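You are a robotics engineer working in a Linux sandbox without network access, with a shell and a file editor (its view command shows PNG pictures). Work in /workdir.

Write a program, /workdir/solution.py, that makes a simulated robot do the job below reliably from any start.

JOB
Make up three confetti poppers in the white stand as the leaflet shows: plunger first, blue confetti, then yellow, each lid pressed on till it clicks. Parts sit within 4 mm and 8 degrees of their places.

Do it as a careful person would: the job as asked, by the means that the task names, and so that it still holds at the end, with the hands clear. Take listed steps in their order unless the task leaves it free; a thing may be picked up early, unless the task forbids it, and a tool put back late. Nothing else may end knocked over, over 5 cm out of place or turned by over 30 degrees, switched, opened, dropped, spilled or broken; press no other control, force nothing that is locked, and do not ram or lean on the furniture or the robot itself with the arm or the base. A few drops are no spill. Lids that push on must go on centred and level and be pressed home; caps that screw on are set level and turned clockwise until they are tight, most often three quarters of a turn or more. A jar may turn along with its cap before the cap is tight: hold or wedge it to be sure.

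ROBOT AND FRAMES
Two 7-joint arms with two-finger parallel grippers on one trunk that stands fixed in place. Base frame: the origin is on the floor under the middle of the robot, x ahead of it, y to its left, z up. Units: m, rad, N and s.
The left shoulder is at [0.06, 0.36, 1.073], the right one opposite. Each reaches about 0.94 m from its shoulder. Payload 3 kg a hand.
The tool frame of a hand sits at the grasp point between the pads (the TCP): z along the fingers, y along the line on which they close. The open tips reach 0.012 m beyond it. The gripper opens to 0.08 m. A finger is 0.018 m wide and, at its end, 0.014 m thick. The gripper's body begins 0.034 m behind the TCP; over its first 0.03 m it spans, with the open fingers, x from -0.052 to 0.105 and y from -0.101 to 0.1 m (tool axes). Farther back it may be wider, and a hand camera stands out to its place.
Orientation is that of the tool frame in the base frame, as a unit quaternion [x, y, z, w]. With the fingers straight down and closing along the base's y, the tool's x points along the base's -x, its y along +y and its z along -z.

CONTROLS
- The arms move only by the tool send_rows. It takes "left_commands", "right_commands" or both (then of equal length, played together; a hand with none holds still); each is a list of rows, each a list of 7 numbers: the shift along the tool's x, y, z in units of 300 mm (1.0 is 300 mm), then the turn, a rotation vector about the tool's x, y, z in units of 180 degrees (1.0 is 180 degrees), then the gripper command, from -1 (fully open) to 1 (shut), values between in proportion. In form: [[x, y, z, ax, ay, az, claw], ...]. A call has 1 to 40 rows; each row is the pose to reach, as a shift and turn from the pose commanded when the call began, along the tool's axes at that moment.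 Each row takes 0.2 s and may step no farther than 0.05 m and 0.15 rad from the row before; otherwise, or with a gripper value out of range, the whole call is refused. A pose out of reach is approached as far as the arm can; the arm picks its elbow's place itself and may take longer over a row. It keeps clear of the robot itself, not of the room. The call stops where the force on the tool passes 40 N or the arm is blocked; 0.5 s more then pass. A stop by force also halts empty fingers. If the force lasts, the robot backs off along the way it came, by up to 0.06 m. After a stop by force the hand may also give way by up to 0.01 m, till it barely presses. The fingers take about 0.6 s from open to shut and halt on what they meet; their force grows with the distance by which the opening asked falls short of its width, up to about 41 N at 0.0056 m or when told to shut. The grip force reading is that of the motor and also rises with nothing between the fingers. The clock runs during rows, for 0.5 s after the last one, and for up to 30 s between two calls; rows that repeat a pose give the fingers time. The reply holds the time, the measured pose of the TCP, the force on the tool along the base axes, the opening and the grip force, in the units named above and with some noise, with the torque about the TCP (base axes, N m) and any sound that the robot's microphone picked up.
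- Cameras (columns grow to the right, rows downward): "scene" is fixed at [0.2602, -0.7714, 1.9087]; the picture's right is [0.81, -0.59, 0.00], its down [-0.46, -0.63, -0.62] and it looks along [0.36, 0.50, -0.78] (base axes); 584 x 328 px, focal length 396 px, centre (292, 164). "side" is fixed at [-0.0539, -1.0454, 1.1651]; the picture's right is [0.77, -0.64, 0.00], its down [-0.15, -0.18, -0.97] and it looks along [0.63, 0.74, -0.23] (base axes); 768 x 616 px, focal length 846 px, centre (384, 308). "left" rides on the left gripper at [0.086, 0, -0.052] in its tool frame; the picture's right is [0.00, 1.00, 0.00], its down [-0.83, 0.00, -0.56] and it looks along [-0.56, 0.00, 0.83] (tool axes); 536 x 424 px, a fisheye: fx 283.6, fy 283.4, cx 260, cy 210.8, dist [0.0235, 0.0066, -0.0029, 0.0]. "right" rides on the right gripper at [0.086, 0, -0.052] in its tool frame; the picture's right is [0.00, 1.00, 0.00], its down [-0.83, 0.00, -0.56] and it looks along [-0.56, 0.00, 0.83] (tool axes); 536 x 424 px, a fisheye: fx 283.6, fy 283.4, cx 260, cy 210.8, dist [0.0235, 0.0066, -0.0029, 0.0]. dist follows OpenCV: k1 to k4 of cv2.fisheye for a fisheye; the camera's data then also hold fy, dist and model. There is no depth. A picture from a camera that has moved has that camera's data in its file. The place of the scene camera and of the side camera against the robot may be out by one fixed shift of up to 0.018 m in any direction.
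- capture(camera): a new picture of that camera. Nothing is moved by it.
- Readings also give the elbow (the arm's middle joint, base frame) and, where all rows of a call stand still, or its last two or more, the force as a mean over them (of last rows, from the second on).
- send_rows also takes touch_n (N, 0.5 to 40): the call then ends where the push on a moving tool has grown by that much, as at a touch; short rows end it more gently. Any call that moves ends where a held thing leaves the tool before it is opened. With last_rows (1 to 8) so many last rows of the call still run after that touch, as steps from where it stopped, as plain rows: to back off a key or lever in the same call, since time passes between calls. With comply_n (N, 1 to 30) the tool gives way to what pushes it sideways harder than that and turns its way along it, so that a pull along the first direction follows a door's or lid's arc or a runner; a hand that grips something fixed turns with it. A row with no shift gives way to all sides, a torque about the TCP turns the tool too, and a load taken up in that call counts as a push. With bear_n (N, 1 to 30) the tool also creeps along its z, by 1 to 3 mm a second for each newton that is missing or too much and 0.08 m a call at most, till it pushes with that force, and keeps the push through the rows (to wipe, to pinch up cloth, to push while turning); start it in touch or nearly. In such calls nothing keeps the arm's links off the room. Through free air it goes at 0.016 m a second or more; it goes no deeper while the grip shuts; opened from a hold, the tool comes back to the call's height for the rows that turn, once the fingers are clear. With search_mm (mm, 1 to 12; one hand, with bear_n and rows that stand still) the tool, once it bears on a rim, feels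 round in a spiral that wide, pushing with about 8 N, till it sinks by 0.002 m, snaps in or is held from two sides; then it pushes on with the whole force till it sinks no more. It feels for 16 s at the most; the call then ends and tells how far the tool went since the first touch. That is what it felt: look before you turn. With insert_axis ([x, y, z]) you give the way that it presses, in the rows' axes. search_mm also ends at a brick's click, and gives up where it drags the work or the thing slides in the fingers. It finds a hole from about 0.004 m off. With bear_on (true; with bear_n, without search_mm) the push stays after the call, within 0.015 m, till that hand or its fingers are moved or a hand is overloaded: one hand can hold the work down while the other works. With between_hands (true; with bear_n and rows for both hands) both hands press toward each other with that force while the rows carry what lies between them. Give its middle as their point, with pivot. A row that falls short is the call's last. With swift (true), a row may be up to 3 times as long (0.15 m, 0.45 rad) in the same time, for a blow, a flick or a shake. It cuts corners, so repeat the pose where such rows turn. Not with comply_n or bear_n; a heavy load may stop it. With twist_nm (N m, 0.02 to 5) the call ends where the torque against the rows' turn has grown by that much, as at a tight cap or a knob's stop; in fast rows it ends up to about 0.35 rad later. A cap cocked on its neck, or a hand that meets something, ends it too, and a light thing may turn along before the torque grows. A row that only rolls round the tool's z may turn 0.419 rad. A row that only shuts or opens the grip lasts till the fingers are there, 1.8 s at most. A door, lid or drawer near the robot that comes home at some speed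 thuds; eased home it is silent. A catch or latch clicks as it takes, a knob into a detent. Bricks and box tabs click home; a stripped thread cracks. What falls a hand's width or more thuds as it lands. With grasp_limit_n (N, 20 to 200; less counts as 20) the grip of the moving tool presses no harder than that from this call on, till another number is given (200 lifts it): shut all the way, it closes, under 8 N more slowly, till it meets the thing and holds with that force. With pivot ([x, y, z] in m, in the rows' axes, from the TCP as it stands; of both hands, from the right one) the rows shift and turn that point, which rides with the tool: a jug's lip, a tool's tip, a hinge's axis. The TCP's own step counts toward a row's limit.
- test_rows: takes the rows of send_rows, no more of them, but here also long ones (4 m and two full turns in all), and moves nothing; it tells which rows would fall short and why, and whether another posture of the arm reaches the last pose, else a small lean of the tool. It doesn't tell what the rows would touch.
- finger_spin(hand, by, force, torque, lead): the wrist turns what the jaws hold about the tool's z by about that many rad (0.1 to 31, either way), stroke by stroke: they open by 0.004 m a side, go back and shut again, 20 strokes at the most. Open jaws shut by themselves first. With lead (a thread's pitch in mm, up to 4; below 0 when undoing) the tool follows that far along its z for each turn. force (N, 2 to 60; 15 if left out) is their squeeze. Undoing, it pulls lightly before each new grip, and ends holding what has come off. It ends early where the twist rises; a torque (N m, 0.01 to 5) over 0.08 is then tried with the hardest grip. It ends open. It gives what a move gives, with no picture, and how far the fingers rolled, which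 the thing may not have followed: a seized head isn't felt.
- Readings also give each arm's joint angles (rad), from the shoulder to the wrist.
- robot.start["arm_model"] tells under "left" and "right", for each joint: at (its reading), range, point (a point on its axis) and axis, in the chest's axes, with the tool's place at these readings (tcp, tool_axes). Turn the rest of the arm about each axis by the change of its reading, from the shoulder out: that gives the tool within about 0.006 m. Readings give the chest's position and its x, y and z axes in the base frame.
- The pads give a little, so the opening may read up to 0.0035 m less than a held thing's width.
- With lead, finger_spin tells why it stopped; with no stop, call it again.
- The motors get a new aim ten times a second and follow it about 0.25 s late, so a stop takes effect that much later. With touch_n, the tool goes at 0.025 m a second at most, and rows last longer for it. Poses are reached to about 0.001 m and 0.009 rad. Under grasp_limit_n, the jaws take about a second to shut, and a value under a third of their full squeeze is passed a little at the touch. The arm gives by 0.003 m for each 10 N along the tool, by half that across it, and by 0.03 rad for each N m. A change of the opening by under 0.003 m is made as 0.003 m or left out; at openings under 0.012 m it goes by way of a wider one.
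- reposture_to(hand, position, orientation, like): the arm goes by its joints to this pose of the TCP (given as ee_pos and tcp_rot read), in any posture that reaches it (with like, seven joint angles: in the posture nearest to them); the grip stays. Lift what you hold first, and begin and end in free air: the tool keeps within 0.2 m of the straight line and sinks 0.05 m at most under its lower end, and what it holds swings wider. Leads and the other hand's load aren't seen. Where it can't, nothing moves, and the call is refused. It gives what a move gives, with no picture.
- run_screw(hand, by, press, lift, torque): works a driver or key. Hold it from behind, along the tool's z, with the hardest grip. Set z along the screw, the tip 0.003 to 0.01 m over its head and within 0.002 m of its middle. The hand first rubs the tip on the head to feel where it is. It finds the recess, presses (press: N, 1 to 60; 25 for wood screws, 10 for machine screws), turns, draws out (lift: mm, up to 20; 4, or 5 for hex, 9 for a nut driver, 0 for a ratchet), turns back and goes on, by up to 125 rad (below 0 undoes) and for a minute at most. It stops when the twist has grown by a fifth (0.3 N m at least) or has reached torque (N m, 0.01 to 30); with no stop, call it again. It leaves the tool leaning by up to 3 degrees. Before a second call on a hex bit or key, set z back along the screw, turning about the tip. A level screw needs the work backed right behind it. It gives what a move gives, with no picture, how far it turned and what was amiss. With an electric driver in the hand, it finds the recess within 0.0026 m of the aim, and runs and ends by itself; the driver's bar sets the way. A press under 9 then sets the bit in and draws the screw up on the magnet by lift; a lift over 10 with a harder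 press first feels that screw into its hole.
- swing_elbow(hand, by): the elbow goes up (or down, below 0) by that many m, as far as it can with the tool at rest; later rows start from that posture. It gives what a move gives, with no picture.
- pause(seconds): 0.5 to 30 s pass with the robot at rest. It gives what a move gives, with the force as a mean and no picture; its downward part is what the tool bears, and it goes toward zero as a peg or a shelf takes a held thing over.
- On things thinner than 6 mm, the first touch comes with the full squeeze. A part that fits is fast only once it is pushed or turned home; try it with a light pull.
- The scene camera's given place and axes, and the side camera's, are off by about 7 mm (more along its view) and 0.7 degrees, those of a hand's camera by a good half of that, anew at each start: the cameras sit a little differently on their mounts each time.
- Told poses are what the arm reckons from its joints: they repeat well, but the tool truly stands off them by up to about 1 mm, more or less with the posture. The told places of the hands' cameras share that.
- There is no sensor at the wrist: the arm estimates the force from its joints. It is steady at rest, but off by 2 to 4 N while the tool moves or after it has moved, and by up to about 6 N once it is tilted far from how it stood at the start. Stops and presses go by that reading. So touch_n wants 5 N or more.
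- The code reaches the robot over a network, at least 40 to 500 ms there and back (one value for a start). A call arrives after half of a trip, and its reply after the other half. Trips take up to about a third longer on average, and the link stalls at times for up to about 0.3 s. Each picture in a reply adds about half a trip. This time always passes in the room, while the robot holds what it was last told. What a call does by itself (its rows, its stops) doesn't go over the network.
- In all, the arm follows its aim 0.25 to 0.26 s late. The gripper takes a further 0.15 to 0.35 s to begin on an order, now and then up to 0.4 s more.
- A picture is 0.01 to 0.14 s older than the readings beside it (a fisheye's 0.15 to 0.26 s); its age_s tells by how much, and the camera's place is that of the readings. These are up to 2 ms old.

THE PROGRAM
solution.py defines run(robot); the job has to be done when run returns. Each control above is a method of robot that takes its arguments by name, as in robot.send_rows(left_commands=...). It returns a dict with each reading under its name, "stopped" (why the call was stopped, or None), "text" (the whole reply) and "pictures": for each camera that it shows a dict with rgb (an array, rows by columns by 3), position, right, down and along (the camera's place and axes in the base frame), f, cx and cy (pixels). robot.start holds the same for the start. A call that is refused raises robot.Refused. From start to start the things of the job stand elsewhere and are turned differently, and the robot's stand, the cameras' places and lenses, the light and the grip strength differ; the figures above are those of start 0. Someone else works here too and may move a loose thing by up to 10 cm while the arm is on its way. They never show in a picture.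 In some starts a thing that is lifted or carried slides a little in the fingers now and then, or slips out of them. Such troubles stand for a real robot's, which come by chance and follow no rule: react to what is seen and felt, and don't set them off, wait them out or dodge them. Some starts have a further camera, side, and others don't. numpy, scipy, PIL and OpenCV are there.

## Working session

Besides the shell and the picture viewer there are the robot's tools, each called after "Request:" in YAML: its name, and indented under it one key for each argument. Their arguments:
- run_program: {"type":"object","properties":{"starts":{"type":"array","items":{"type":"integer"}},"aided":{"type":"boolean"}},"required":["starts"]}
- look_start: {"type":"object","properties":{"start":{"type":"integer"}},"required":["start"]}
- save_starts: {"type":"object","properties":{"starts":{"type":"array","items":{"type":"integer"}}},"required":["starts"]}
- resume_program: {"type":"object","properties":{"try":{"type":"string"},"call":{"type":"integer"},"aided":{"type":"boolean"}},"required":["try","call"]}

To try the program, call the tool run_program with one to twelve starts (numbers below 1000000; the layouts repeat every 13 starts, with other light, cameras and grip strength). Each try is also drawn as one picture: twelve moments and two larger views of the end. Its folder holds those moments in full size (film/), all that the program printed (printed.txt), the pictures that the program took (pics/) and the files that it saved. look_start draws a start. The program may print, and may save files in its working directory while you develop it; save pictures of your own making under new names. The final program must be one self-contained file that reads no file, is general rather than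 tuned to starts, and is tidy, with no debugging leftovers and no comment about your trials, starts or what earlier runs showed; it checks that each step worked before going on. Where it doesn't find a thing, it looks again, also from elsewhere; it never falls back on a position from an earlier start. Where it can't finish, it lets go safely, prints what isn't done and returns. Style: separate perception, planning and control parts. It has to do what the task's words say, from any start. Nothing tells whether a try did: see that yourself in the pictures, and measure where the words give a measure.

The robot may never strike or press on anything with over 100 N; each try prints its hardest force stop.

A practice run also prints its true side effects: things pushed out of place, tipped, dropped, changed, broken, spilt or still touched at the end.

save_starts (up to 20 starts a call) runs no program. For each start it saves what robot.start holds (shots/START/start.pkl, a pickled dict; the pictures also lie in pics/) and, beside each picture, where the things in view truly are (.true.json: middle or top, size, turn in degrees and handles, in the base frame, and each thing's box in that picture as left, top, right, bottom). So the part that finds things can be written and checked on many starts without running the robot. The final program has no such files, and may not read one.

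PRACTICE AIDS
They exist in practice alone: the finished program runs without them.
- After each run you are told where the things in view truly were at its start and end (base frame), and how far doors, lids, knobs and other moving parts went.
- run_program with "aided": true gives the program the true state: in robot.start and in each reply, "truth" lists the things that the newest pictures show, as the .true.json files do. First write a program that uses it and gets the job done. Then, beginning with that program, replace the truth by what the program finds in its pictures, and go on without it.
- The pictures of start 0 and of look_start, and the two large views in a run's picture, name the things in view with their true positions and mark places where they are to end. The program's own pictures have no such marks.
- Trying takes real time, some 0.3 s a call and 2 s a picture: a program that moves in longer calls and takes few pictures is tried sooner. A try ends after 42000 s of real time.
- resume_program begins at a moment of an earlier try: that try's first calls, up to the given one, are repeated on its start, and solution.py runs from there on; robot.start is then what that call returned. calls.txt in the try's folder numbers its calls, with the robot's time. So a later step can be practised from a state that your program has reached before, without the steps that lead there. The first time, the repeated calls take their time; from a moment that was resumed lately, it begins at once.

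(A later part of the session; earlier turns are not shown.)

```bash
cd /workdir; cat fin.py; ls runs/022_start63 | head; ls runs/022_start63/pics | wc -l; cat src/52_grasp.py
```

```text
"views of a final-build try, rebuilt from its pics folder"
from off import *
import os
CAM=Pose(CAMERA_IN_TOOL,Rotation.from_matrix(np.array([[0,1,0],[-.83,0,-.56],[-.56,0,.83]]).T).as_matrix())
class Fin:
    def __init__(s,run):
        s.dir=glob.glob(f'runs/{run}*')[0];s.m={n:Mount() for n in SIDES}
        s.files=[f[:-5] for f in glob.glob(s.dir+'/pics/*.json') if 'true' not in f and not os.path.basename(f).startswith('000')]
        s.files.sort(key=lambda f:int(os.path.basename(f).split('_')[0]))
        s.call=[int(os.path.basename(f).split('_')[0]) for f in s.files];s.arm=[f.split('_')[-1] for f in s.files]
        c=s.dir+'/cal.pkl'
        if not os.path.exists(c):
            nl=s.arm.index('right');L=[s[k] for k in range(nl)];Rr=[s[k] for k in range(nl,nl+10) if s.arm[k]=='right']
            board=find_board(L[:7]);stand=find_stand(L[:7],board);o=calibrate(board,stand,L,Rr);[v.shift(o) for v in Rr]
            pickle.dump(dict(o=o,board=(board.pose.p,board.pose.R),stand=(stand.pose.p,stand.pose.R),m={n:((s.m[n].pose.p,s.m[n].pose.R),white_of(stand,V)) for n,V in (('left',L),('right',Rr))}),open(c,'wb'))
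        d=pickle.load(open(c,'rb'));s.o=d['o'];s.board,s.stand=Body(BOARD,Pose(*d['board'])),Body(STAND,Pose(*d['stand']))
        for n,(p,w) in d['m'].items(): s.m[n].pose=Pose(*p);s.m[n].white=w
    def __len__(s): return len(s.files)
    def view(s,k,opening=0.08):
        p=json.load(open(s.files[k]+'.json'));p['rgb']=cv2.imread(s.files[k]+'.png')[:,:,::-1]
        v=View(p,s.m[s.arm[k]],Pose(),opening);v=View(p,s.m[s.arm[k]],v.told@CAM.inverse(),opening);v.arm=s.arm[k];v.shift(getattr(s,'o',np.zeros(3))*(v.arm=='right'));return v
    __getitem__=view
    def list(s,a=0,b=None):
        for k in range(a,b or len(s)):
            p=json.load(open(s.files[k]+'.json'));T=Pose(p['position'],Rotation.from_matrix(np.array([p['right'],p['down'],p['along']]).T).as_matrix())@CAM.inverse()
            print(f"{k}/{s.call[k]}{s.arm[k][0]}({T.p[0]*1e3:.0f},{T.p[1]*1e3:.0f},{T.p[2]*1e3:.0f})",end=' ')
calls.txt
film
film.png
pics
printed.txt
solution.py
444
# ---------------------------------------------------------------- planning: grips and transfers

SPINS = np.radians(np.arange(0, 360, 10))
RELEASE_GAP = 0.005
EASY, AWKWARD = 3.0, 6.0
HANDY_STANCES = {PLUNGER: [(PLUNGER_LEAN, 180), (PLUNGER_LEAN, 140), (PLUNGER_LEAN, 100)],
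                 TUBE: [(0.0, 0), (np.pi / 2, 180), (np.pi / 2, 140)]}
LAYING_TILTS = {PLUNGER: [PLUNGER_LEAN, np.radians(98)]}
PECK_STEPS = {TUBE: 0.0015, PLUNGER: 0.001, BLUE: 0.002, YELLOW: 0.002, LID: 0.0015}
PECKS = sorted(itertools.product(range(-3, 4), range(-1, 2)), key=lambda step: np.hypot(step[0] / 1.7, step[1]))[:13]


class Grip:
    """A way to hold a round part: the tool's pose in the part's frame, up to a spin about the part's axis."""

    def __init__(self, hold, width, cost):
        self.hold, self.width, self.cost = hold, width, cost

    def reversed(self):
        """The same grip from the other end of the part."""
        return Grip(Pose(R=turn(np.pi, 0)) @ self.hold, self.width, self.cost + 1.0)

    def tools(self, pose):
        return [pose @ Pose(R=turn(spin, 2)) @ self.hold for spin in SPINS]


def side_grip(pitch, lowest, radius, cost):
    """Pads on opposite sides of a round wall, reaching down the part's axis to the height `lowest`."""
    angle = np.radians(pitch)
    height = lowest + PAD_HALF * (abs(np.cos(angle)) + abs(np.sin(angle)))
    return Grip(Pose(height * UP, hand_axes(0.0, angle)) @ Pose(-PAD_CENTRE * UP), 2 * radius, cost)


def face_grips(ends, radius, cost):
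    """Pads on two end faces, with their middles at that radius from the axis."""
    return [Grip(Pose([radius + PAD_CENTRE, 0.0, np.mean(ends)], [[0, 0, -1], [-side, 0, 0], [0, side, 0]]),
                 ends[1] - ends[0], cost) for side in (-1, 1)]


def fitting_grips(shape, perched=False):
    """The grips by which a part can be put into its place, each with a cost for being awkward."""
    if shape is TUBE:
        return [side_grip(pitch, lowest, TUBE.radius, ((pitch + 20) / 70) ** 2 + extra)
                for pitch in range(-75, 91, 15) for lowest, extra in ((0.016, 0.0), (0.002, 0.3))
                if abs(pitch) >= 45 or not extra]
    if shape is PLUNGER:
        lowest = PLUNGER_NECK + (0.002 if perched else 0.0)
        return [side_grip(pitch, lowest, PLUNGER.radius, ((pitch + 40) / 30) ** 2) for pitch in range(-70, 1, 10)]
    lowest, spread = (-0.003, 40) if shape is not LID else (-0.0035, 30)
    return [side_grip(pitch, lowest, shape.radius, ((pitch - 20) / spread) ** 2) for pitch in range(-20, 71, 10)]


def moving_grips(shape):
    """The grips by which a part can be moved to a better place on the board."""
    if shape is PLUNGER:
        pitches = [sign * pitch for sign in (-1, 1) for pitch in (45, 60, 77, 95)]
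        from_tip = [sign * pitch for sign in (-1, 1) for pitch in (115, 125, 135)]
        return (face_grips((PLUNGER_NECK, PLUNGER.top), 0.015, 0.0)
                + [side_grip(pitch, 0.024, PLUNGER.radius, 0.2) for pitch in pitches]
                + [side_grip(pitch, 0.003, 0.003, 0.5) for pitch in pitches]
                + [side_grip(pitch, -0.014, 0.003, 1.0) for pitch in from_tip])
    if shape is TUBE:
        return (fitting_grips(shape) + face_grips((TUBE_FOOT, TUBE_RIM), 0.021, 1.0)
                + [side_grip(pitch, -0.005, TUBE.radius, 0.0).reversed() for pitch in (-60, -45, 45, 60)])
    lowest = -0.008 if shape is not LID else -0.0035
    grips = [side_grip(pitch, lowest, shape.radius, ((pitch - 10) / 50) ** 2) for pitch in (-25, *range(-20, 71, 10))]
    return grips + [grip.reversed() for grip in grips]


class Stance:
    """Where the hand takes or leaves a part, and the posture from which it comes straight down to there."""

    def __init__(self, part, tool, opening, posture, cost):
        self.part, self.tool, self.opening, self.posture, self.cost = part, tool, opening, posture, cost


def best_stance(arm, scene, grip, part, gap, surroundings, limit):
    """The best spin of a grip round a part, with the fingers open by the gap; None if none costs less than limit."""
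    ground, obstacles = surroundings
    opening = min(grip.width + 2 * gap, FULL_OPENING)
    points = hand_skin(opening)
    tools = [tool for tool in grip.tools(part.pose)
             if tool.axis[2] < 0.05 and np.linalg.norm(tool.p - 0.207 * tool.axis - arm.model.shoulder) < 0.81]
    tools = list(itertools.compress(tools, hand_clearance(ground, tools, points) > 0.0005))
    gaps = hand_clearance(obstacles, tools, points)
    best = None
    for k in np.argsort(-gaps):
        tool, crowding = tools[k], (0.008 / max(gaps[k], 1e-4)) ** 2
        if gaps[k] < 0.0025 or crowding > limit:
            break
        posture, effort = best_posture(arm.model, tool, ground + obstacles, arm.joints, travel_cost=0.01)
        effort += 1.5 * sum(np.linalg.norm(tool.p - other.p) < 0.02 and np.linalg.norm(tool.R - other.R) < 0.45
                            for other in scene.setbacks)
        if crowding + effort >= limit:
            continue
        rise = rise_clear(scene.skyline(), np.concatenate([tool.apply(points[::3]), skin(part.solids(), 0.01)]), 0.04)
        above = nearest_posture(arm.model, tool.shifted(rise * UP), posture)
        way = [tool.shifted(height * UP) for height in np.arange(rise, 0.0, -0.015)]
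        if above is not None and hand_clearance(obstacles, way, points).min() > min(gaps[k] - 0.001, 0.006):
            best = Stance(part, tool, opening, above, crowding + effort)
            limit = best.cost
    return best


class Transfer:
    """How one arm takes a part and where it leaves it."""

    def __init__(self, arm, grip, pick, place, cost):
        self.arm, self.grip, self.pick, self.place, self.cost = arm, grip, pick, place, cost


def plan_transfer(arms, scene, part, grips, goals, limit=16.0):
    """The cheapest transfer of a part to one of the goals (pose, cost), or None."""
    at_part = scene.surroundings(part, without=part)
    goals = [(Body(part.shape, pose), extra) for pose, extra in goals]
    at_goals = [scene.surroundings(goal, without=part) for goal, _ in goals]
    best = None
    for grip, arm in itertools.product(sorted(grips, key=lambda grip: grip.cost), arms):
        pick = None
        for gap, extra in ((0.008, 0.0), (0.004, 0.8)):
            budget = pick.cost if pick else limit - grip.cost
            stance = best_stance(arm, scene, grip, part, gap, at_part, budget - extra)
            if stance:
                pick, stance.cost = stance, stance.cost + extra
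        for (goal, extra), around in zip(goals, at_goals) if pick else ():
            spent = grip.cost + pick.cost + extra
            place = best_stance(arm, scene, grip, goal, RELEASE_GAP, around, limit - spent)
            if place:
                best = Transfer(arm, grip, pick, place, spent + place.cost)
                limit = best.cost
    return best


def plan_fitting(arms, scene, part, hole, limit=16.0):
    goal = scene.seat(hole, RELEASES[part.shape])
    return plan_transfer(arms, scene, part, fitting_grips(part.shape, scene.is_on_stand(part)), [(goal, 0.0)], limit)


def open_places(scene, part, stances):
    """Poses with room round them, on the board in front of the stand, for a part at these tilts and azimuths."""
    poses, front = [], max(part.shape.radius, part.shape.top) - 0.143
    for (tilt, azimuth), x, y in itertools.product(stances, (front, front + 0.03), np.arange(-0.15, 0.13, 0.03)):
        pose = Pose([x, y, 0.0], turn(np.radians(azimuth), 2) @ turn(tilt, 1))
        poses.append(scene.board.pose @ pose.shifted(-Body(part.shape, pose).lowest() * UP))
    room = hand_clearance(scene.surroundings(part, without=part)[1], poses, skin(part.shape.solids, 0.01))
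    return [pose for pose, gap in zip(poses, room) if gap > max(0.015, room.max() - 0.02)]


def fitting_cost(arms, scene, part, pose, hole):
    """What it would cost to fit the part if it lay at that pose; AWKWARD at most."""
    here, part.pose = part.pose, pose
    fitting = plan_fitting(arms, scene, part, hole, AWKWARD)
    part.pose = here
    return fitting.cost if fitting else AWKWARD


def plan_shift(arms, scene, part, hole):
    """A transfer to a place on the board from which the part can be fitted easily, or None."""
    places = open_places(scene, part, HANDY_STANCES.get(part.shape, [(0.0, 0)]))
    goals = [(pose, fitting_cost(arms, scene, part, pose, hole)) for pose in places[::max(1, len(places) // 8)]]
    goals = sorted((goal for goal in goals if goal[1] < AWKWARD), key=lambda goal: goal[1])
    return plan_transfer(arms, scene, part, moving_grips(part.shape), goals[:4])


def plan_laying(arms, scene, part, hole):
    """A transfer that only lays the part on its side in the open, for one that stands on its head or lies badly."""
    if part.shape in TINTS and part.pose.axis[2] > 0.9:
        return None
    goals = []
    for stance in itertools.product(LAYING_TILTS.get(part.shape, [np.pi / 2]), range(0, 360, 45)):
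        places = open_places(scene, part, [stance])
        for pose in places[::max(1, len(places) // 2)]:
            cost = fitting_cost(arms, scene, part, pose, hole)
            goals += [(pose, cost), (pose.shifted(0.008 * UP), cost + 1.5)]
    return plan_transfer(arms, scene, part, moving_grips(part.shape), sorted(goals, key=lambda goal: goal[1]))


def beside(shape, goal, eye, peck):
    """The goal moved by so many steps along and across the line of sight; a plunger swings about its disc."""
    along = unit((goal.p - eye) * [1, 1, 0])
    aside = PECK_STEPS[shape] * (peck[0] * along + peck[1] * np.cross(UP, along))
    if shape is not PLUNGER:
        return goal.shifted(aside)
    axes = least_turn(goal.axis, (PLUNGER_NECK + PLUNGER.top) * goal.axis - aside) @ goal.R
    return Pose(goal.apply(PLUNGER_NECK * UP) - PLUNGER_NECK * axes[:, 2], axes)


def plan_step(arms, scene, parts, hole):
    """The next transfer toward fitting one of these parts at the hole: (part, transfer, whether it fits it)."""
    def cheapest(plan):
        plans = [(part, plan(arms, scene, part, hole)) for part in parts]
        return min((item for item in plans if item[1]), key=lambda item: item[1].cost, default=(None, None))

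    part, fitting = cheapest(plan_fitting)
    if fitting is None or fitting.cost > EASY:
        other, shift = cheapest(plan_shift)
        if shift and (fitting is None or shift.cost < fitting.cost):
            return other, shift, False
    return (part, fitting, True) if fitting else (*cheapest(plan_laying), False)
```

View /workdir/runs/022_start63/film.png

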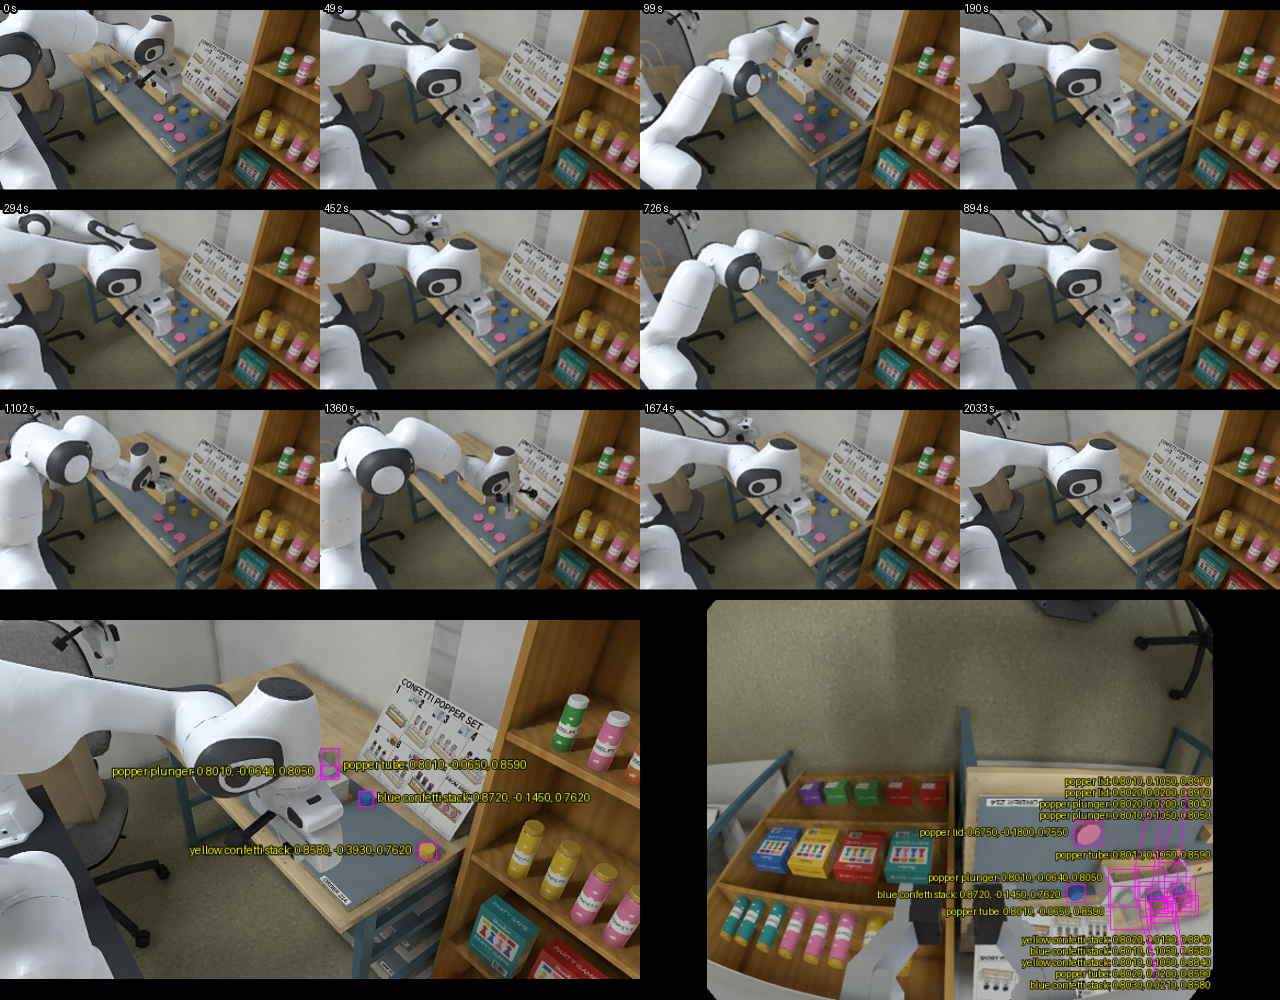

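```bash
cd /workdir && cat src/40_scene.py src/50_motion.py; cat t_plan.py
```

```text
# ---------------------------------------------------------------- what is known of the bench

ASSEMBLY = (TUBE, PLUNGER, BLUE, YELLOW, LID)
CEILING = 0.095
TUBE_RIM = TUBE.top
PLUNGER_NECK = PLUNGER.top - DISC_THICKNESS

# Heights of a part's middle over that of its tube: where it ends, and where the hand lets go of it.
SEATS = {TUBE: 0.0, PLUNGER: TUBE_FLOOR - PLUNGER_NECK, BLUE: TUBE_FLOOR + DISC_THICKNESS + BLUE.top,
         YELLOW: TUBE_FLOOR + DISC_THICKNESS + 3 * BLUE.top, LID: TUBE_RIM - 0.003}
RELEASES = {TUBE: 0.0, PLUNGER: TUBE_RIM - PLUNGER_NECK + 0.001, BLUE: TUBE_RIM + 0.005, YELLOW: TUBE_RIM + 0.005,
            LID: SEATS[LID]}
# Where in the tube's frame a part first has to find its way in.
MOUTHS = {TUBE: TUBE_FOOT, PLUNGER: TUBE_FLOOR, BLUE: TUBE_RIM, YELLOW: TUBE_RIM, LID: TUBE_RIM}


class Scene:
    """The board, the stand, the loose parts, and the parts fitted so far at each of the stand's holes."""

    def __init__(self, board, stand):
        self.board, self.stand = board, stand
        self.loose = []
        self.poppers = [[] for _ in HOLE_ROW]
        self.setbacks = []  # tool poses at which a step has failed

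    def seat(self, hole, height=0.0):
        """The pose at that height over the middle of a tube that sits in the hole."""
        return self.stand.pose @ Pose([0.0, HOLE_ROW[hole], STAND_HEIGHT - TUBE_FOOT + height])

    def fitted(self):
        return [Body(shape, self.seat(hole, SEATS[shape]))
                for hole, shapes in enumerate(self.poppers) for shape in shapes]

    def due(self, hole):
        """The shape that comes next at the hole, or None if its popper has all its parts."""
        return (ASSEMBLY + (None,))[len(self.poppers[hole])]

    def missing(self, shape):
        """How many parts of the shape are neither fitted nor known to lie somewhere."""
        return len(HOLE_ROW) - sum(body.shape is shape for body in self.fitted() + self.loose)

    def setbacks_at(self, body):
        return sum(any(solid.distance(tool.p) < 0.008 for solid in body.solids()) for tool in self.setbacks)

    def is_on_stand(self, part):
        return self.stand.pose.local(part.pose.p)[2] > STAND_HEIGHT

    def bodies(self, without=None):
        return [body for body in [self.board, self.stand] + self.fitted() + self.loose if body is not without]

    def blockers(self, without=None):
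        return [solid for body in self.bodies(without) for solid in body.opaque()]

    def furniture(self):
        return [solid.moved(self.board.pose) for solid in KEEP_OUT]

    def surroundings(self, place, without=None):
        """For a part at that place: what carries it, which the hand may come close to, and what it keeps off."""
        ground, obstacles = [BENCH.moved(self.board.pose)], self.furniture()
        for body in self.bodies(without):
            solids = body.solids()
            if body is self.board:
                ground.append(solids.pop(0))
            holds = body.shape is TUBE and body not in self.loose and solids[1].distance(place.pose.p) < 0.015
            (ground if holds else obstacles).extend(solids)
        return ground, obstacles

    def skyline(self):
        """The layer in which loose parts may stand, and all that stands out of it."""
        layer = box((-0.22, 0.22), (-0.47, 0.72), (-0.07, CEILING)).moved(self.board.pose)
        tall = [body for body in self.fitted() if body.shape in (TUBE, LID)]
        tall += [body for body in self.loose if layer.distance(body.at(body.shape.top)) > 0.0]
        return [layer] + [solid for body in tall for solid in body.solids()]

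    def traffic(self):
        """What a travelling hand keeps clear of."""
        return self.skyline() + [BENCH.moved(self.board.pose)] + self.furniture()
# ---------------------------------------------------------------- planning: clearance, postures and routes

FULL_OPENING = 0.08
CAMERA_IN_TOOL, CAMERA_SIGHT = np.array([0.086, 0.0, -0.052]), np.array([-0.56, 0.0, 0.83])
FAR = 0.05


def hand_axes(azimuth, pitch):
    """Tool axes with the fingers down and the camera toward the azimuth, then raised by the pitch."""
    c, s = np.cos(pitch), np.sin(pitch)
    return turn(azimuth, 2) @ np.array([[c, 0.0, s], [0.0, -1.0, 0.0], [s, 0.0, -c]])


def skin(solids, spacing):
    """Points on the surfaces of the solids."""
    points = []
    for solid in solids:
        ticks = [np.linspace(-h, h, int(np.ceil(2 * h / spacing)) + 1) for h in solid.half]
        grid = np.stack(np.meshgrid(*ticks), -1).reshape(-1, 3)
        grid = grid[(np.abs(grid) >= solid.half - 1e-9).any(1)]
        if solid.round:
            grid[:, :2] = unit(grid[:, :2]) * np.abs(grid[:, :2]).max(1, keepdims=True)
        points.append(solid.pose.apply(grid))
    return np.concatenate(points)


HAND_SKIN = skin([Solid(solid.pose, solid.half + 0.002) for solid in HAND_BODY + HAND_FITTINGS], 0.017)


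def hand_skin(opening, load=None):
    """Points on the hand in the tool frame, and on its load (a body posed in that frame)."""
    pieces = [HAND_SKIN, skin(finger_solids(opening), 0.007)]
    return np.concatenate(pieces + ([skin(load.solids(), 0.008)] if load else []))


def clearance(solids, points, radii=0.0):
    """For each set of points (... x N x 3), as spheres, the gap to the nearest solid, FAR at most."""
    gaps = np.full(points.shape[:-1], FAR)
    radii = np.broadcast_to(radii, gaps.shape)
    x, y, z = np.moveaxis(points, -1, 0).copy()
    for solid in solids:
        centre, extent = solid.pose.p, np.abs(solid.pose.R) @ solid.half + FAR + radii.max()
        near = (np.abs(x - centre[0]) < extent[0]) & (np.abs(y - centre[1]) < extent[1]) & (z < centre[2] + extent[2])
        if near.any():
            gaps[near] = np.minimum(gaps[near], solid.distance(points[near]) - radii[near])
    return gaps.min(-1)


def hand_clearance(solids, poses, points):
    """The clearance of points of the tool frame at each tool pose."""
    gaps = [clearance(solids, np.array([pose.apply(points) for pose in poses[k:k + 100]]))
            for k in range(0, len(poses), 100)]
    return np.concatenate(gaps) if gaps else np.zeros(0)


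def rise_clear(solids, points, least=0.03):
    """How far the points have to go up to be clear of the solids."""
    heights = np.arange(least, 0.25, 0.005)
    return heights[np.argmax(clearance(solids, points + heights[:, None, None] * UP) > 0.008)]


def link_clearance(model, solids, q):
    """The clearance of the wrist, forearm and elbow in each posture."""
    position, rotation, elbow, wrist = model.forward(q)
    spheres = [(position - back * rotation[..., 2], 0.047) for back in (0.13, 0.16, 0.19, 0.23)]
    spheres += [(wrist + share * (elbow - wrist), 0.085) for share in (0.0, 0.25, 0.5, 0.75, 1.0)]
    return clearance(solids, np.stack([centre for centre, _ in spheres], -2), [r for _, r in spheres])


def best_posture(model, pose, solids, near, travel_cost=0.04):
    """The easiest posture for a pose and its cost: elbow high, joints off their limits, close to `near`."""
    q = model.postures(pose)
    margin = np.minimum(q - JOINT_RANGE[:, 0], JOINT_RANGE[:, 1] - q)
    q, margin = q[margin.min(1) > 0.13], margin[margin.min(1) > 0.13]
    if not len(q):
        return None, np.inf
    margin[:, 3] *= 0.6
    gap = link_clearance(model, solids, q)
    cost = (3.0 * (1.40 - model.forward(q)[2][:, 2]) + 12.0 * (np.maximum(0.35 - margin, 0.0) ** 2).sum(1)
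            + 0.08 * (q[:, 0] ** 2 + q[:, 2] ** 2) + travel_cost * np.abs(q - near).sum(1) + 10.0 * (FAR - gap))
    cost[gap < 0.008] = np.inf
    return (q[cost.argmin()], cost.min()) if np.isfinite(cost.min()) else (None, np.inf)


def nearest_posture(model, pose, near):
    """The posture that the arm slides into from `near`, or None if there is none close by."""
    q = model.postures(pose, step=0.01)
    q = q[np.minimum(q - JOINT_RANGE[:, 0], JOINT_RANGE[:, 1] - q).min(1) > 0.08]
    change = np.linalg.norm(q - near, axis=1)
    return q[change.argmin()] if len(q) and change.min() < 0.8 else None


def posture_clearance(model, solids, points, q):
    return np.minimum(hand_clearance(solids, [model.tool(a) for a in q], points), link_clearance(model, solids, q))


def is_clear(model, solids, points, start, end):
    """Whether the straight way between two postures is clear, with more slack in its middle than at its ends."""
    angle = np.abs(end - start).max()
    share = np.linspace(0, 1, int(angle / 0.06) + 6)
    gaps = posture_clearance(model, solids, points, start + share[:, None] * (end - start))
    slack = 0.05 * min(angle, 1.0) * share
    return (gaps >= np.minimum(0.022, np.minimum(gaps[0] + slack, gaps[-1] + slack[::-1]) - 0.002)).all()


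def detours(model, solids, points, q):
    """Postures in the clear that have the tool above or beside its place in this one."""
    tool = model.tool(q)
    inward = unit((model.shoulder - tool.p) * [1, 1, 0])
    moves = [lift * (UP + 0.3 * inward) for lift in (0.03, 0.06, 0.1, 0.15, 0.2)]
    moves += [0.04 * (UP + heading(k * np.pi / 2)) for k in range(4)]
    postures = [nearest_posture(model, tool.shifted(move), q) for move in moves]
    return [a for a in postures if a is not None and posture_clearance(model, solids, points, a[None])[0] > 0.012]


def plan_route(model, solids, points, start, end):
    """The postures to pass on the shortest clear way from start to end; None if there is no such way."""
    if is_clear(model, solids, points, start, end):
        return [end]
    byways = [byway for q in (start, (start + end) / 2, end) for byway in detours(model, solids, points, q)]
    nodes = np.array([start, end] + byways)
    lengths = np.linalg.norm(nodes[:, None] - nodes, axis=2) + 0.2
    queue, reached = [(0.0, 0.0, [0])], set()
    while queue:
        _, spent, way = heapq.heappop(queue)
        here = way[-1]
        if here in reached or (here and not is_clear(model, solids, points, nodes[way[-2]], nodes[here])):
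            continue
        if here == 1:
            return list(nodes[way[1:]])
        reached.add(here)
        for k in set(range(len(nodes))) - reached:
            heapq.heappush(queue, (spent + lengths[here, k] + lengths[k, 1], spent + lengths[here, k], way + [k]))
    return None


def viewpoint(eye, azimuth, pitch):
    """The tool pose that puts the camera at eye; the angles are in degrees."""
    axes = hand_axes(np.radians(azimuth), np.radians(pitch))
    return Pose(eye - axes @ CAMERA_IN_TOOL, axes)


def view_of(point, distance, azimuth, pitch):
    """The tool pose from which the camera looks at a point; the angles are in degrees."""
    sight = hand_axes(np.radians(azimuth), np.radians(pitch)) @ CAMERA_SIGHT
    return viewpoint(point - distance * sight, azimuth, pitch)


def least_turn(start, end):
    """The smallest rotation that takes one direction into another."""
    return from_rotvec(unit(np.cross(start, end)) * angle_between(start, end))


def aimed(tool, load, goal):
    """The tool pose, turned as little as may be, that puts the load's middle and axis on those of the goal."""
    axes = least_turn(tool.R @ load.pose.axis, goal.axis) @ tool.R
    return Pose(goal.p - axes @ load.pose.p, axes)
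from off import *
for s in map(int,sys.argv[1:]):
    sc,arms=world(s)
    for shape in ASSEMBLY:
        t0=time.time();o='';odd=False
        for hole in (0,1,2):
            o+=' |'
            for k in range(3):
                parts=[p for p in sc.loose if p.shape is shape]
                p,t,fit=plan_step(arms,sc,parts,hole)
                o+=' '+('' if fit else f'SHIFT w{t.grip.width*1e3:.0f} ')+desc(t);odd|=(not fit) or t is None or t.cost>3
                if fit: break
                p.pose=t.place.part.pose
            sc.loose.remove(p or parts[0]);sc.poppers[hole].append(shape)
        if odd: print(s,shape.name[:4],o,f'{time.time()-t0:.0f}s',flush=True)
```

```bash
cd /workdir && cat src/70_job.py
```

```text
# ---------------------------------------------------------------- the job: looking round

# Camera places over the board (x, y, height) with the hand's azimuth and pitch in degrees.
SURVEY = {"left": [((-0.07, 0.16, 0.28), -90, 0), ((-0.17, 0.05, 0.29), 175, 0), ((-0.17, 0.42, 0.27), 180, 0),
                   ((-0.04, 0.58, 0.27), 90, 5), ((0.07, 0.46, 0.28), 5, 25), ((0.07, 0.25, 0.28), -10, 25),
                   ((0.02, 0.02, 0.29), -25, 30)],
          "right": [((-0.17, -0.28, 0.28), 180, 0), ((-0.06, -0.42, 0.28), -90, 5), ((0.04, -0.33, 0.28), 5, 25),
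                    ((0.0, -0.10, 0.29), 25, 30)]}
SURVEY_SHIFTS = [(0.0, 0.0, 0.0), (-0.03, -0.07, 0.02), (-0.02, 0.07, -0.02)]
# Azimuths and pitches of the left hand for close views; those of the right hand are their mirror images.
STAND_VIEWS = [(-30, 45), (-90, 15), (-150, -25), (180, 0), (120, -25), (90, 10)]
MOUTH_VIEWS = [(-35, 20), (-70, 15), (0, 25), (-90, 10), (-55, 35), (-20, 40), (-120, 0)]
WALL_VIEWS = [(180, -20), (150, -20), (165, -15), (135, -20), (-150, -20), (120, -30)]
# The least edge support by which a thing counts as being where it is looked for.
PRESENT = {TUBE: 0.22, PLUNGER: 0.33, BLUE: 0.38, YELLOW: 0.38, LID: 0.38, STAND: 0.2}


class Lookout:
    """Moves the hand cameras about and keeps the scene up to date."""

    def __init__(self, robot, arms):
        self.arms = arms
        board = find_board([View(robot.start["pictures"][arm.name], arm.mount, arm.pose, arm.opening) for arm in arms])
        self.scene = Scene(board, Body(STAND, board.pose))
        self.rounds = itertools.cycle(SURVEY_SHIFTS)

    def park(self, but=None):
        for arm in self.arms:
            home = Pose([0.42, 0.45 * arm.model.side, 1.08], hand_axes(np.pi, 0.0))
            if arm is not but and np.linalg.norm(arm.pose.p - home.p) > 0.02 and not arm.go(home, self.scene.traffic()):
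                raise StepFailed(f"the {arm.name} arm has no clear way back")

    def tour(self, arm, poses):
        """Yields a picture from each of the poses that the arm can get to."""
        self.park(but=arm)
        arm.set_opening(FULL_OPENING)
        for pose in poses:
            if arm.go(pose, self.scene.traffic()):
                yield arm.look()

    def survey(self, arm, shift):
        board = self.scene.board.pose
        return list(self.tour(arm, [viewpoint(board.apply(eye) + shift, *angles) for eye, *angles in SURVEY[arm.name]]))

    def circle_stand(self, arm):
        side = arm.model.side
        top = self.scene.stand.pose.apply([0.0, 0.05 * side, STAND_HEIGHT])
        return list(self.tour(arm, [view_of(top, 0.2, side * azimuth, pitch) for azimuth, pitch in STAND_VIEWS]))

    def get_bearings(self):
        """Finds the board and the stand, calibrates both cameras on them, and finds the loose parts."""
        scene, (left, right), shift = self.scene, self.arms, next(self.rounds)
        views = {left: self.survey(left, shift)}
        settle(scene.board, views[left])
        scene.stand = find_stand(views[left], scene.board)
        views[left] += self.circle_stand(left)
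        views[right] = self.circle_stand(right) + self.survey(right, shift)
        offset = calibrate(scene.board, scene.stand, views[left], views[right]) if views[right] else np.zeros(3)
        for view in views[right]:
            view.shift(offset)
        supports = [edge_support(body, views[arm]) for body in (scene.board, scene.stand) for arm in self.arms]
        log('bearings', *supports, scene.stand.pose.p * 1e3, offset * 1e3)
        if min(supports) < 1.5 * PRESENT[STAND]:
            left.mount.pose, right.mount.pose = Pose(), Pose()
            scene.board = find_board(views[left] + views[right])
            raise StepFailed("the stand or the board can't be made out")
        right.correct(offset)
        for arm in self.arms:
            arm.mount.white = white_of(scene.stand, views[arm])
        self.search(views[left] + views[right])

    def search(self, views):
        """Looks in the views for the parts that aren't accounted for: on the bench, then on top of the stand."""
        scene = self.scene
        x, y, _ = scene.board.pose.local(scene.stand.pose.p)
        for shape in (BLUE, YELLOW, LID, PLUNGER, TUBE):
            for area, above in ((SEARCH_AREA, 0.0), (((x - 0.07, x + 0.07), (y - 0.16, y + 0.16)), 0.15)):
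                if scene.missing(shape):
                    found = find_parts(shape, views, scene, area, above)
                    scene.loose += [sight_part(part, witnesses(part.pose.p, views), scene.board, scene.blockers())
                                    for part in found]
                    log('  found', shape.name, [fmt(scene.board.pose.local(b.pose.p) * 1e3) + f'{np.degrees(np.arccos(b.pose.axis[2])):.0f}' for b in found])
        for part in scene.loose:
            lift_if_sunk(part, scene.board)

    def look_again(self):
        """A new survey, from other places than the last: follows the stand and the parts to where they are now.

        A part that shows only faintly at its place is searched for, and stays there if it is found nowhere else.
        """
        scene, shift = self.scene, next(self.rounds)
        views = [view for arm in self.arms for view in self.survey(arm, shift)]
        near = witnesses(scene.stand.at(STAND_HEIGHT), views)
        scene.stand, support = refit_level(scene.stand, near, scene.blockers(scene.stand))
        log('  stand', support, scene.stand.pose.p * 1e3)
        if support < 1.5 * PRESENT[STAND]:
            scene.stand = find_stand(views, scene.board, known=[scene.stand])
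        fits = [refit(part, witnesses(part.pose.p, views), scene.blockers(part)) for part in scene.loose]
        log('  again', [f'{p.shape.name[:2]}{s*100:.0f}' for p, s in fits])
        scene.loose = [part for part, support in fits if support > SEARCHES[part.shape].least + 0.12]
        self.search(views)
        for part, support in fits:
            gone = support < 0.8 * PRESENT[part.shape] and witnesses(part.pose.p, views)
            if not gone and part not in scene.loose and scene.missing(part.shape):
                if could_lie(part, scene.board, scene.bodies()[1:]):
                    scene.loose.append(part)

    def hole_views(self, arm, shape, hole):
        """Yields close views of a tube, three by each arm: into its mouth for a coloured part, else of its side."""
        height, distance, angles = (TUBE_RIM, 0.15, MOUTH_VIEWS) if shape in TINTS else (TUBE_FOOT, 0.2, WALL_VIEWS)
        point = self.scene.seat(hole, height).p
        for arm in sorted(self.arms, key=lambda other: other is not arm):
            poses = (view_of(point, distance, arm.model.side * azimuth, pitch) for azimuth, pitch in angles)
            yield from itertools.islice(self.tour(arm, poses), 3)

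    def inspect(self, arm, shape, hole):
        """Looks for a part at the hole; notes it as fitted if it sits in its place, as loose if it is perched above."""
        scene, views, seated = self.scene, [], False
        scene.poppers[hole].append(shape)
        try:
            for view in self.hole_views(arm, shape, hole):
                views.append(view)
                seated = is_seated(Body(shape, scene.seat(hole, SEATS[shape])), views, scene.blockers())
                if seated:
                    return True
        finally:
            if not seated:
                scene.poppers[hole].pop()
        if views and shape is not TUBE:
            scene.loose += find_perched(shape, scene.seat(hole, TUBE_RIM).p, views, scene.blockers())
        return False


# ---------------------------------------------------------------- the job: handling

ATTEMPTS = 5


class Job:
    """Fits the parts one by one, checks each step, and looks round anew after any that fails."""

    def __init__(self, robot):
        self.arms = [Arm(robot, name) for name in SIDES]
        self.lookout = Lookout(robot, self.arms)
        self.scene = self.lookout.scene
        self.clicked = set()
        self.hold = None
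        self.upset = False
        self.vain_searches = dict.fromkeys(ASSEMBLY, 0)

    def take(self, part, transfer):
        """Comes down on a part, correcting by two close looks, grips it and lifts it clear."""
        arm, pick, scene = transfer.arm, transfer.pick, self.scene
        self.lookout.park(but=arm)
        arm.set_opening(FULL_OPENING)
        arm.travel(pick.posture, scene.traffic())
        held, seen, views = Body(part.shape, transfer.grip.hold.inverse()), part, []
        for above in (0.03, 0.0):
            view, blockers = arm.look(), scene.blockers(part)
            if is_in_sight(part, view, blockers):
                views.append(view)
                seen = sight_part(part, views, scene.board, blockers)
                log('  seen', evidence(seen, [view], blockers), (seen.pose.p - part.pose.p) * 1e3, np.degrees(angle_between(seen.pose.axis, part.pose.axis)))
                if evidence(seen, [view], blockers) < PRESENT[part.shape]:
                    scene.loose.remove(part)
                    raise StepFailed("it is no longer where it was seen")
            if above:
                arm.set_opening(pick.opening)
            arm.approach(aimed(pick.tool, held, seen.pose).shifted(above * UP))
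        scene.loose.remove(part)
        arm.grasp(held, transfer.grip.width)
        self.hold = Hold(held, arm.pose)
        arm.withdraw(scene.skyline())

    def watch_load(self, arm):
        """A new view, in which the held part is found anew; a second view has to bear out that it has slid."""
        view = arm.look()
        load, support, slid = self.hold.fit([view])
        if slid or support < PRESENT[load.shape]:
            arm.slide(arm.pose.shifted(0.01 * UP))
            first, view = view, arm.look()
            load, support, slid = self.hold.fit([first, view])
        log('  load', 'SLID' if slid else '', support, (load.pose.p - self.hold.load.pose.p) * 1e3, np.degrees(to_rotvec(least_turn(self.hold.load.pose.axis, load.pose.axis))))
        if support < PRESENT[load.shape]:
            raise StepFailed("it can't be made out between the fingers")
        if slid:
            self.hold.load = load
        arm.load = load
        return view

    def set_down(self, arm, stance):
        """Lowers the held part till it bears, and lets go."""
        scene, goal = self.scene, stance.part.pose
        arm.withdraw(scene.skyline())
        arm.travel(stance.posture, scene.traffic())
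        load = arm.load = self.hold.fit([arm.look()])[0]
        arm.approach(aimed(stance.tool, load, goal.shifted(0.008 * UP)))
        arm.feel(aimed(stance.tool, load, goal.shifted(-0.002 * UP)), 0.005)
        log('  set down', ((arm.pose @ load.pose).p - goal.p) * 1e3, arm.force)
        arm.release()
        scene.loose.append(Body(load.shape, goal))
        self.upset = not is_at_rest(scene.loose[-1], scene.board)
        arm.withdraw(scene.skyline())

    def sight_mouth(self, arm, hole):
        """Where the held part is to be let go, corrected by a new view of it and, if in sight, of its opening."""
        view, scene, shape = self.watch_load(arm), self.scene, arm.load.shape
        held = Body(shape, arm.pose @ arm.load.pose).opaque()
        stand, support = refit_level(scene.stand, [view], held + scene.blockers(scene.stand))
        tube = Body(TUBE, Scene(scene.board, stand).seat(hole))
        mouths = [tube.at(MOUTHS[shape])]
        log('    stand', support, (tube.pose.p - scene.seat(hole).p) * 1e3)
        if shape is not TUBE:
            tube, tube_support = refit(tube, [view], held + scene.blockers(), 0.001, 0.01)
            support = max(support, tube_support)
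            mouths.append(tube.at(MOUTHS[shape]))
            log('    tube', tube_support, (tube.at(MOUTHS[shape]) - scene.seat(hole, MOUTHS[shape]).p) * 1e3)
        goal = scene.seat(hole, RELEASES[shape])
        if support >= PRESENT[STAND]:
            return goal.shifted(np.mean(mouths, 0) - scene.seat(hole, MOUTHS[shape]).p)
        if is_in_sight(scene.stand, view, held):
            raise StepFailed("the stand is no longer where it was seen")
        return goal

    def enter(self, arm, stance, hole):
        """Brings the held part into its opening; where it meets the edge instead, tries beside that spot."""
        shape = arm.load.shape
        depth = MOUTHS[shape] + shape.top - RELEASES[shape]
        arm.travel(stance.posture, self.scene.traffic())
        for above in (0.012, 0.003):
            goal = self.sight_mouth(arm, hole)
            arm.approach(aimed(stance.tool, arm.load, goal.shifted((depth + above) * UP)))
        for peck in PECKS:
            goal = self.sight_mouth(arm, hole)
            tool = aimed(stance.tool, arm.load, beside(shape, goal, arm.pose.apply(CAMERA_IN_TOOL), peck))
            arm.feel(tool.shifted((depth + 0.002) * UP), 0.01)
            arm.feel(tool.shifted(-0.002 * UP) if shape is TUBE else tool, 0.005)
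            short = arm.pose.p[2] - tool.p[2]
            log('  peck', peck, (arm.pose.p - tool.p) * 1e3, depth * 1e3)
            if short < (0.0012 if shape is PLUNGER else 0.6 * depth):
                return tool
            arm.slide(arm.pose.shifted((depth + 0.003 - short) * UP), 0.02)
        raise StepFailed("it doesn't go in")

    def insert(self, arm, stance, hole):
        """Puts the held part in, lets go and checks that it sits; a lid is first pushed on as far as the grip holds."""
        shape, clicks = arm.load.shape, arm.clicks
        tool = self.enter(arm, stance, hole)
        if shape is LID and (arm.clicks > clicks or arm.press(9.0, tool.p[2] - 0.003)):
            self.clicked.add(hole)
        arm.release()
        arm.withdraw(self.scene.skyline() + Body(TUBE, self.scene.seat(hole, LID.top)).solids())
        if not self.lookout.inspect(arm, shape, hole):
            self.clicked.discard(hole)
            raise StepFailed("it doesn't sit in its place")

    def press_lid(self, hole):
        """Presses a lid home at its middle with the closed fingertips; one that won't click counts as loose again."""
        scene = self.scene
        top = scene.seat(hole, SEATS[LID] + LID.top).p
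        for arm, (azimuth, pitch) in itertools.product(self.arms[::-1], ((35, 20), (70, 20), (20, 30), (50, 35))):
            axes = hand_axes(np.radians(-arm.model.side * azimuth), np.radians(pitch))
            tool = Pose(top - axes @ FINGERTIP_EDGE, axes)
            self.lookout.park(but=arm)
            if arm.go(tool.shifted(0.03 * UP), scene.traffic()):
                arm.set_opening(0.0)
                arm.feel(tool.shifted(0.003 * UP))
                clicked = arm.press(32.0, tool.p[2] - 0.008)
                arm.withdraw(scene.skyline())
                if not clicked:
                    scene.loose.append(Body(scene.poppers[hole].pop(), scene.seat(hole, SEATS[LID])))
                    raise StepFailed("it didn't click")
                return self.clicked.add(hole)
        raise StepFailed("it is out of reach")

    def transfer(self, shape, hole):
        """One transfer: a part goes into its place, or to where it can be gripped better."""
        scene = self.scene
        parts = [part for part in scene.loose if part.shape is shape]
        parts = [part for part in parts if scene.is_on_stand(part)] or parts
        if not parts:
            self.vain_searches[shape] += 1
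            raise StepFailed("none is to be seen")
        part, transfer, fitting = plan_step(self.arms, scene, parts, hole)
        log('==', shape.name, hole, desc(transfer), fitting)
        if transfer is None:
            raise StepFailed("none lies where it can be gripped")
        arm, stance = transfer.arm, transfer.pick
        try:
            self.take(part, transfer)
            stance = transfer.place
            if fitting:
                self.insert(arm, stance, hole)
            else:
                self.set_down(arm, stance)
        except StepFailed:
            scene.setbacks.append(stance.tool)
            if arm.load:
                self.set_down(arm, transfer.pick)
            raise

    def clear_hands(self):
        for arm in self.arms:
            arm.let_go()
            arm.withdraw(self.scene.skyline())

    def recover(self):
        """Gets the hands clear and finds out where everything is now; a lost part may have fallen into its tube."""
        scene = self.scene
        self.clear_hands()
        self.lookout.look_again()
        for hole in range(len(HOLE_ROW)):
            shape = scene.due(hole)
            if shape and scene.missing(shape):
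                self.lookout.inspect(self.arms[shape in TINTS], shape, hole)
        self.upset = False

    def fit(self, shape, hole):
        """Gets a part of that shape into its place at the hole, with a few attempts."""
        scene = self.scene
        for _ in range(ATTEMPTS):
            try:
                if self.upset:
                    self.recover()
                if scene.due(hole) is shape and self.vain_searches[shape] <= len(SURVEY_SHIFTS):
                    self.transfer(shape, hole)
                if LID in scene.poppers[hole] and hole not in self.clicked:
                    self.press_lid(hole)
            except StepFailed as trouble:
                print(f"{shape.name} for popper {hole + 1}: {trouble}; looking again")
                log('  FAILED', trouble)
                self.upset = True

    def attempt(self, step):
        """Whether a step worked, with a few attempts."""
        for _ in range(ATTEMPTS):
            try:
                step()
                return True
            except StepFailed as trouble:
                print(f"Trouble: {trouble}")
                log('  FAILED', trouble)
        return False

    def work(self):
        """Each kind of part in the leaflet's order, going twice over the holes so that a failed one gets a new turn."""
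        if self.attempt(self.lookout.get_bearings):
            for shape in ASSEMBLY:
                for hole in 2 * ((2, 1, 0) if shape in TINTS else (0, 1, 2)):
                    self.fit(shape, hole)

    def finish(self):
        """Lets go, parks the hands and tells what has been done."""
        if not (self.attempt(self.clear_hands) and self.attempt(self.lookout.park)):
            print("Not done: the hands could not be parked.")
        for hole, popper in enumerate(self.scene.poppers):
            if len(popper) < len(ASSEMBLY):
                lacking = ", ".join(shape.name for shape in ASSEMBLY[len(popper):])
                print(f"Not done: popper {hole + 1} lacks its {lacking}.")
            elif hole not in self.clicked:
                print(f"Not done: the lid of popper {hole + 1} has not clicked.")
            else:
                print(f"Popper {hole + 1} is made up and its lid has clicked.")
        log('END', [len(p) for p in self.scene.poppers], self.clicked)


def run(robot):
    job = Job(robot)
    try:
        job.work()
    finally:
        job.finish()
```

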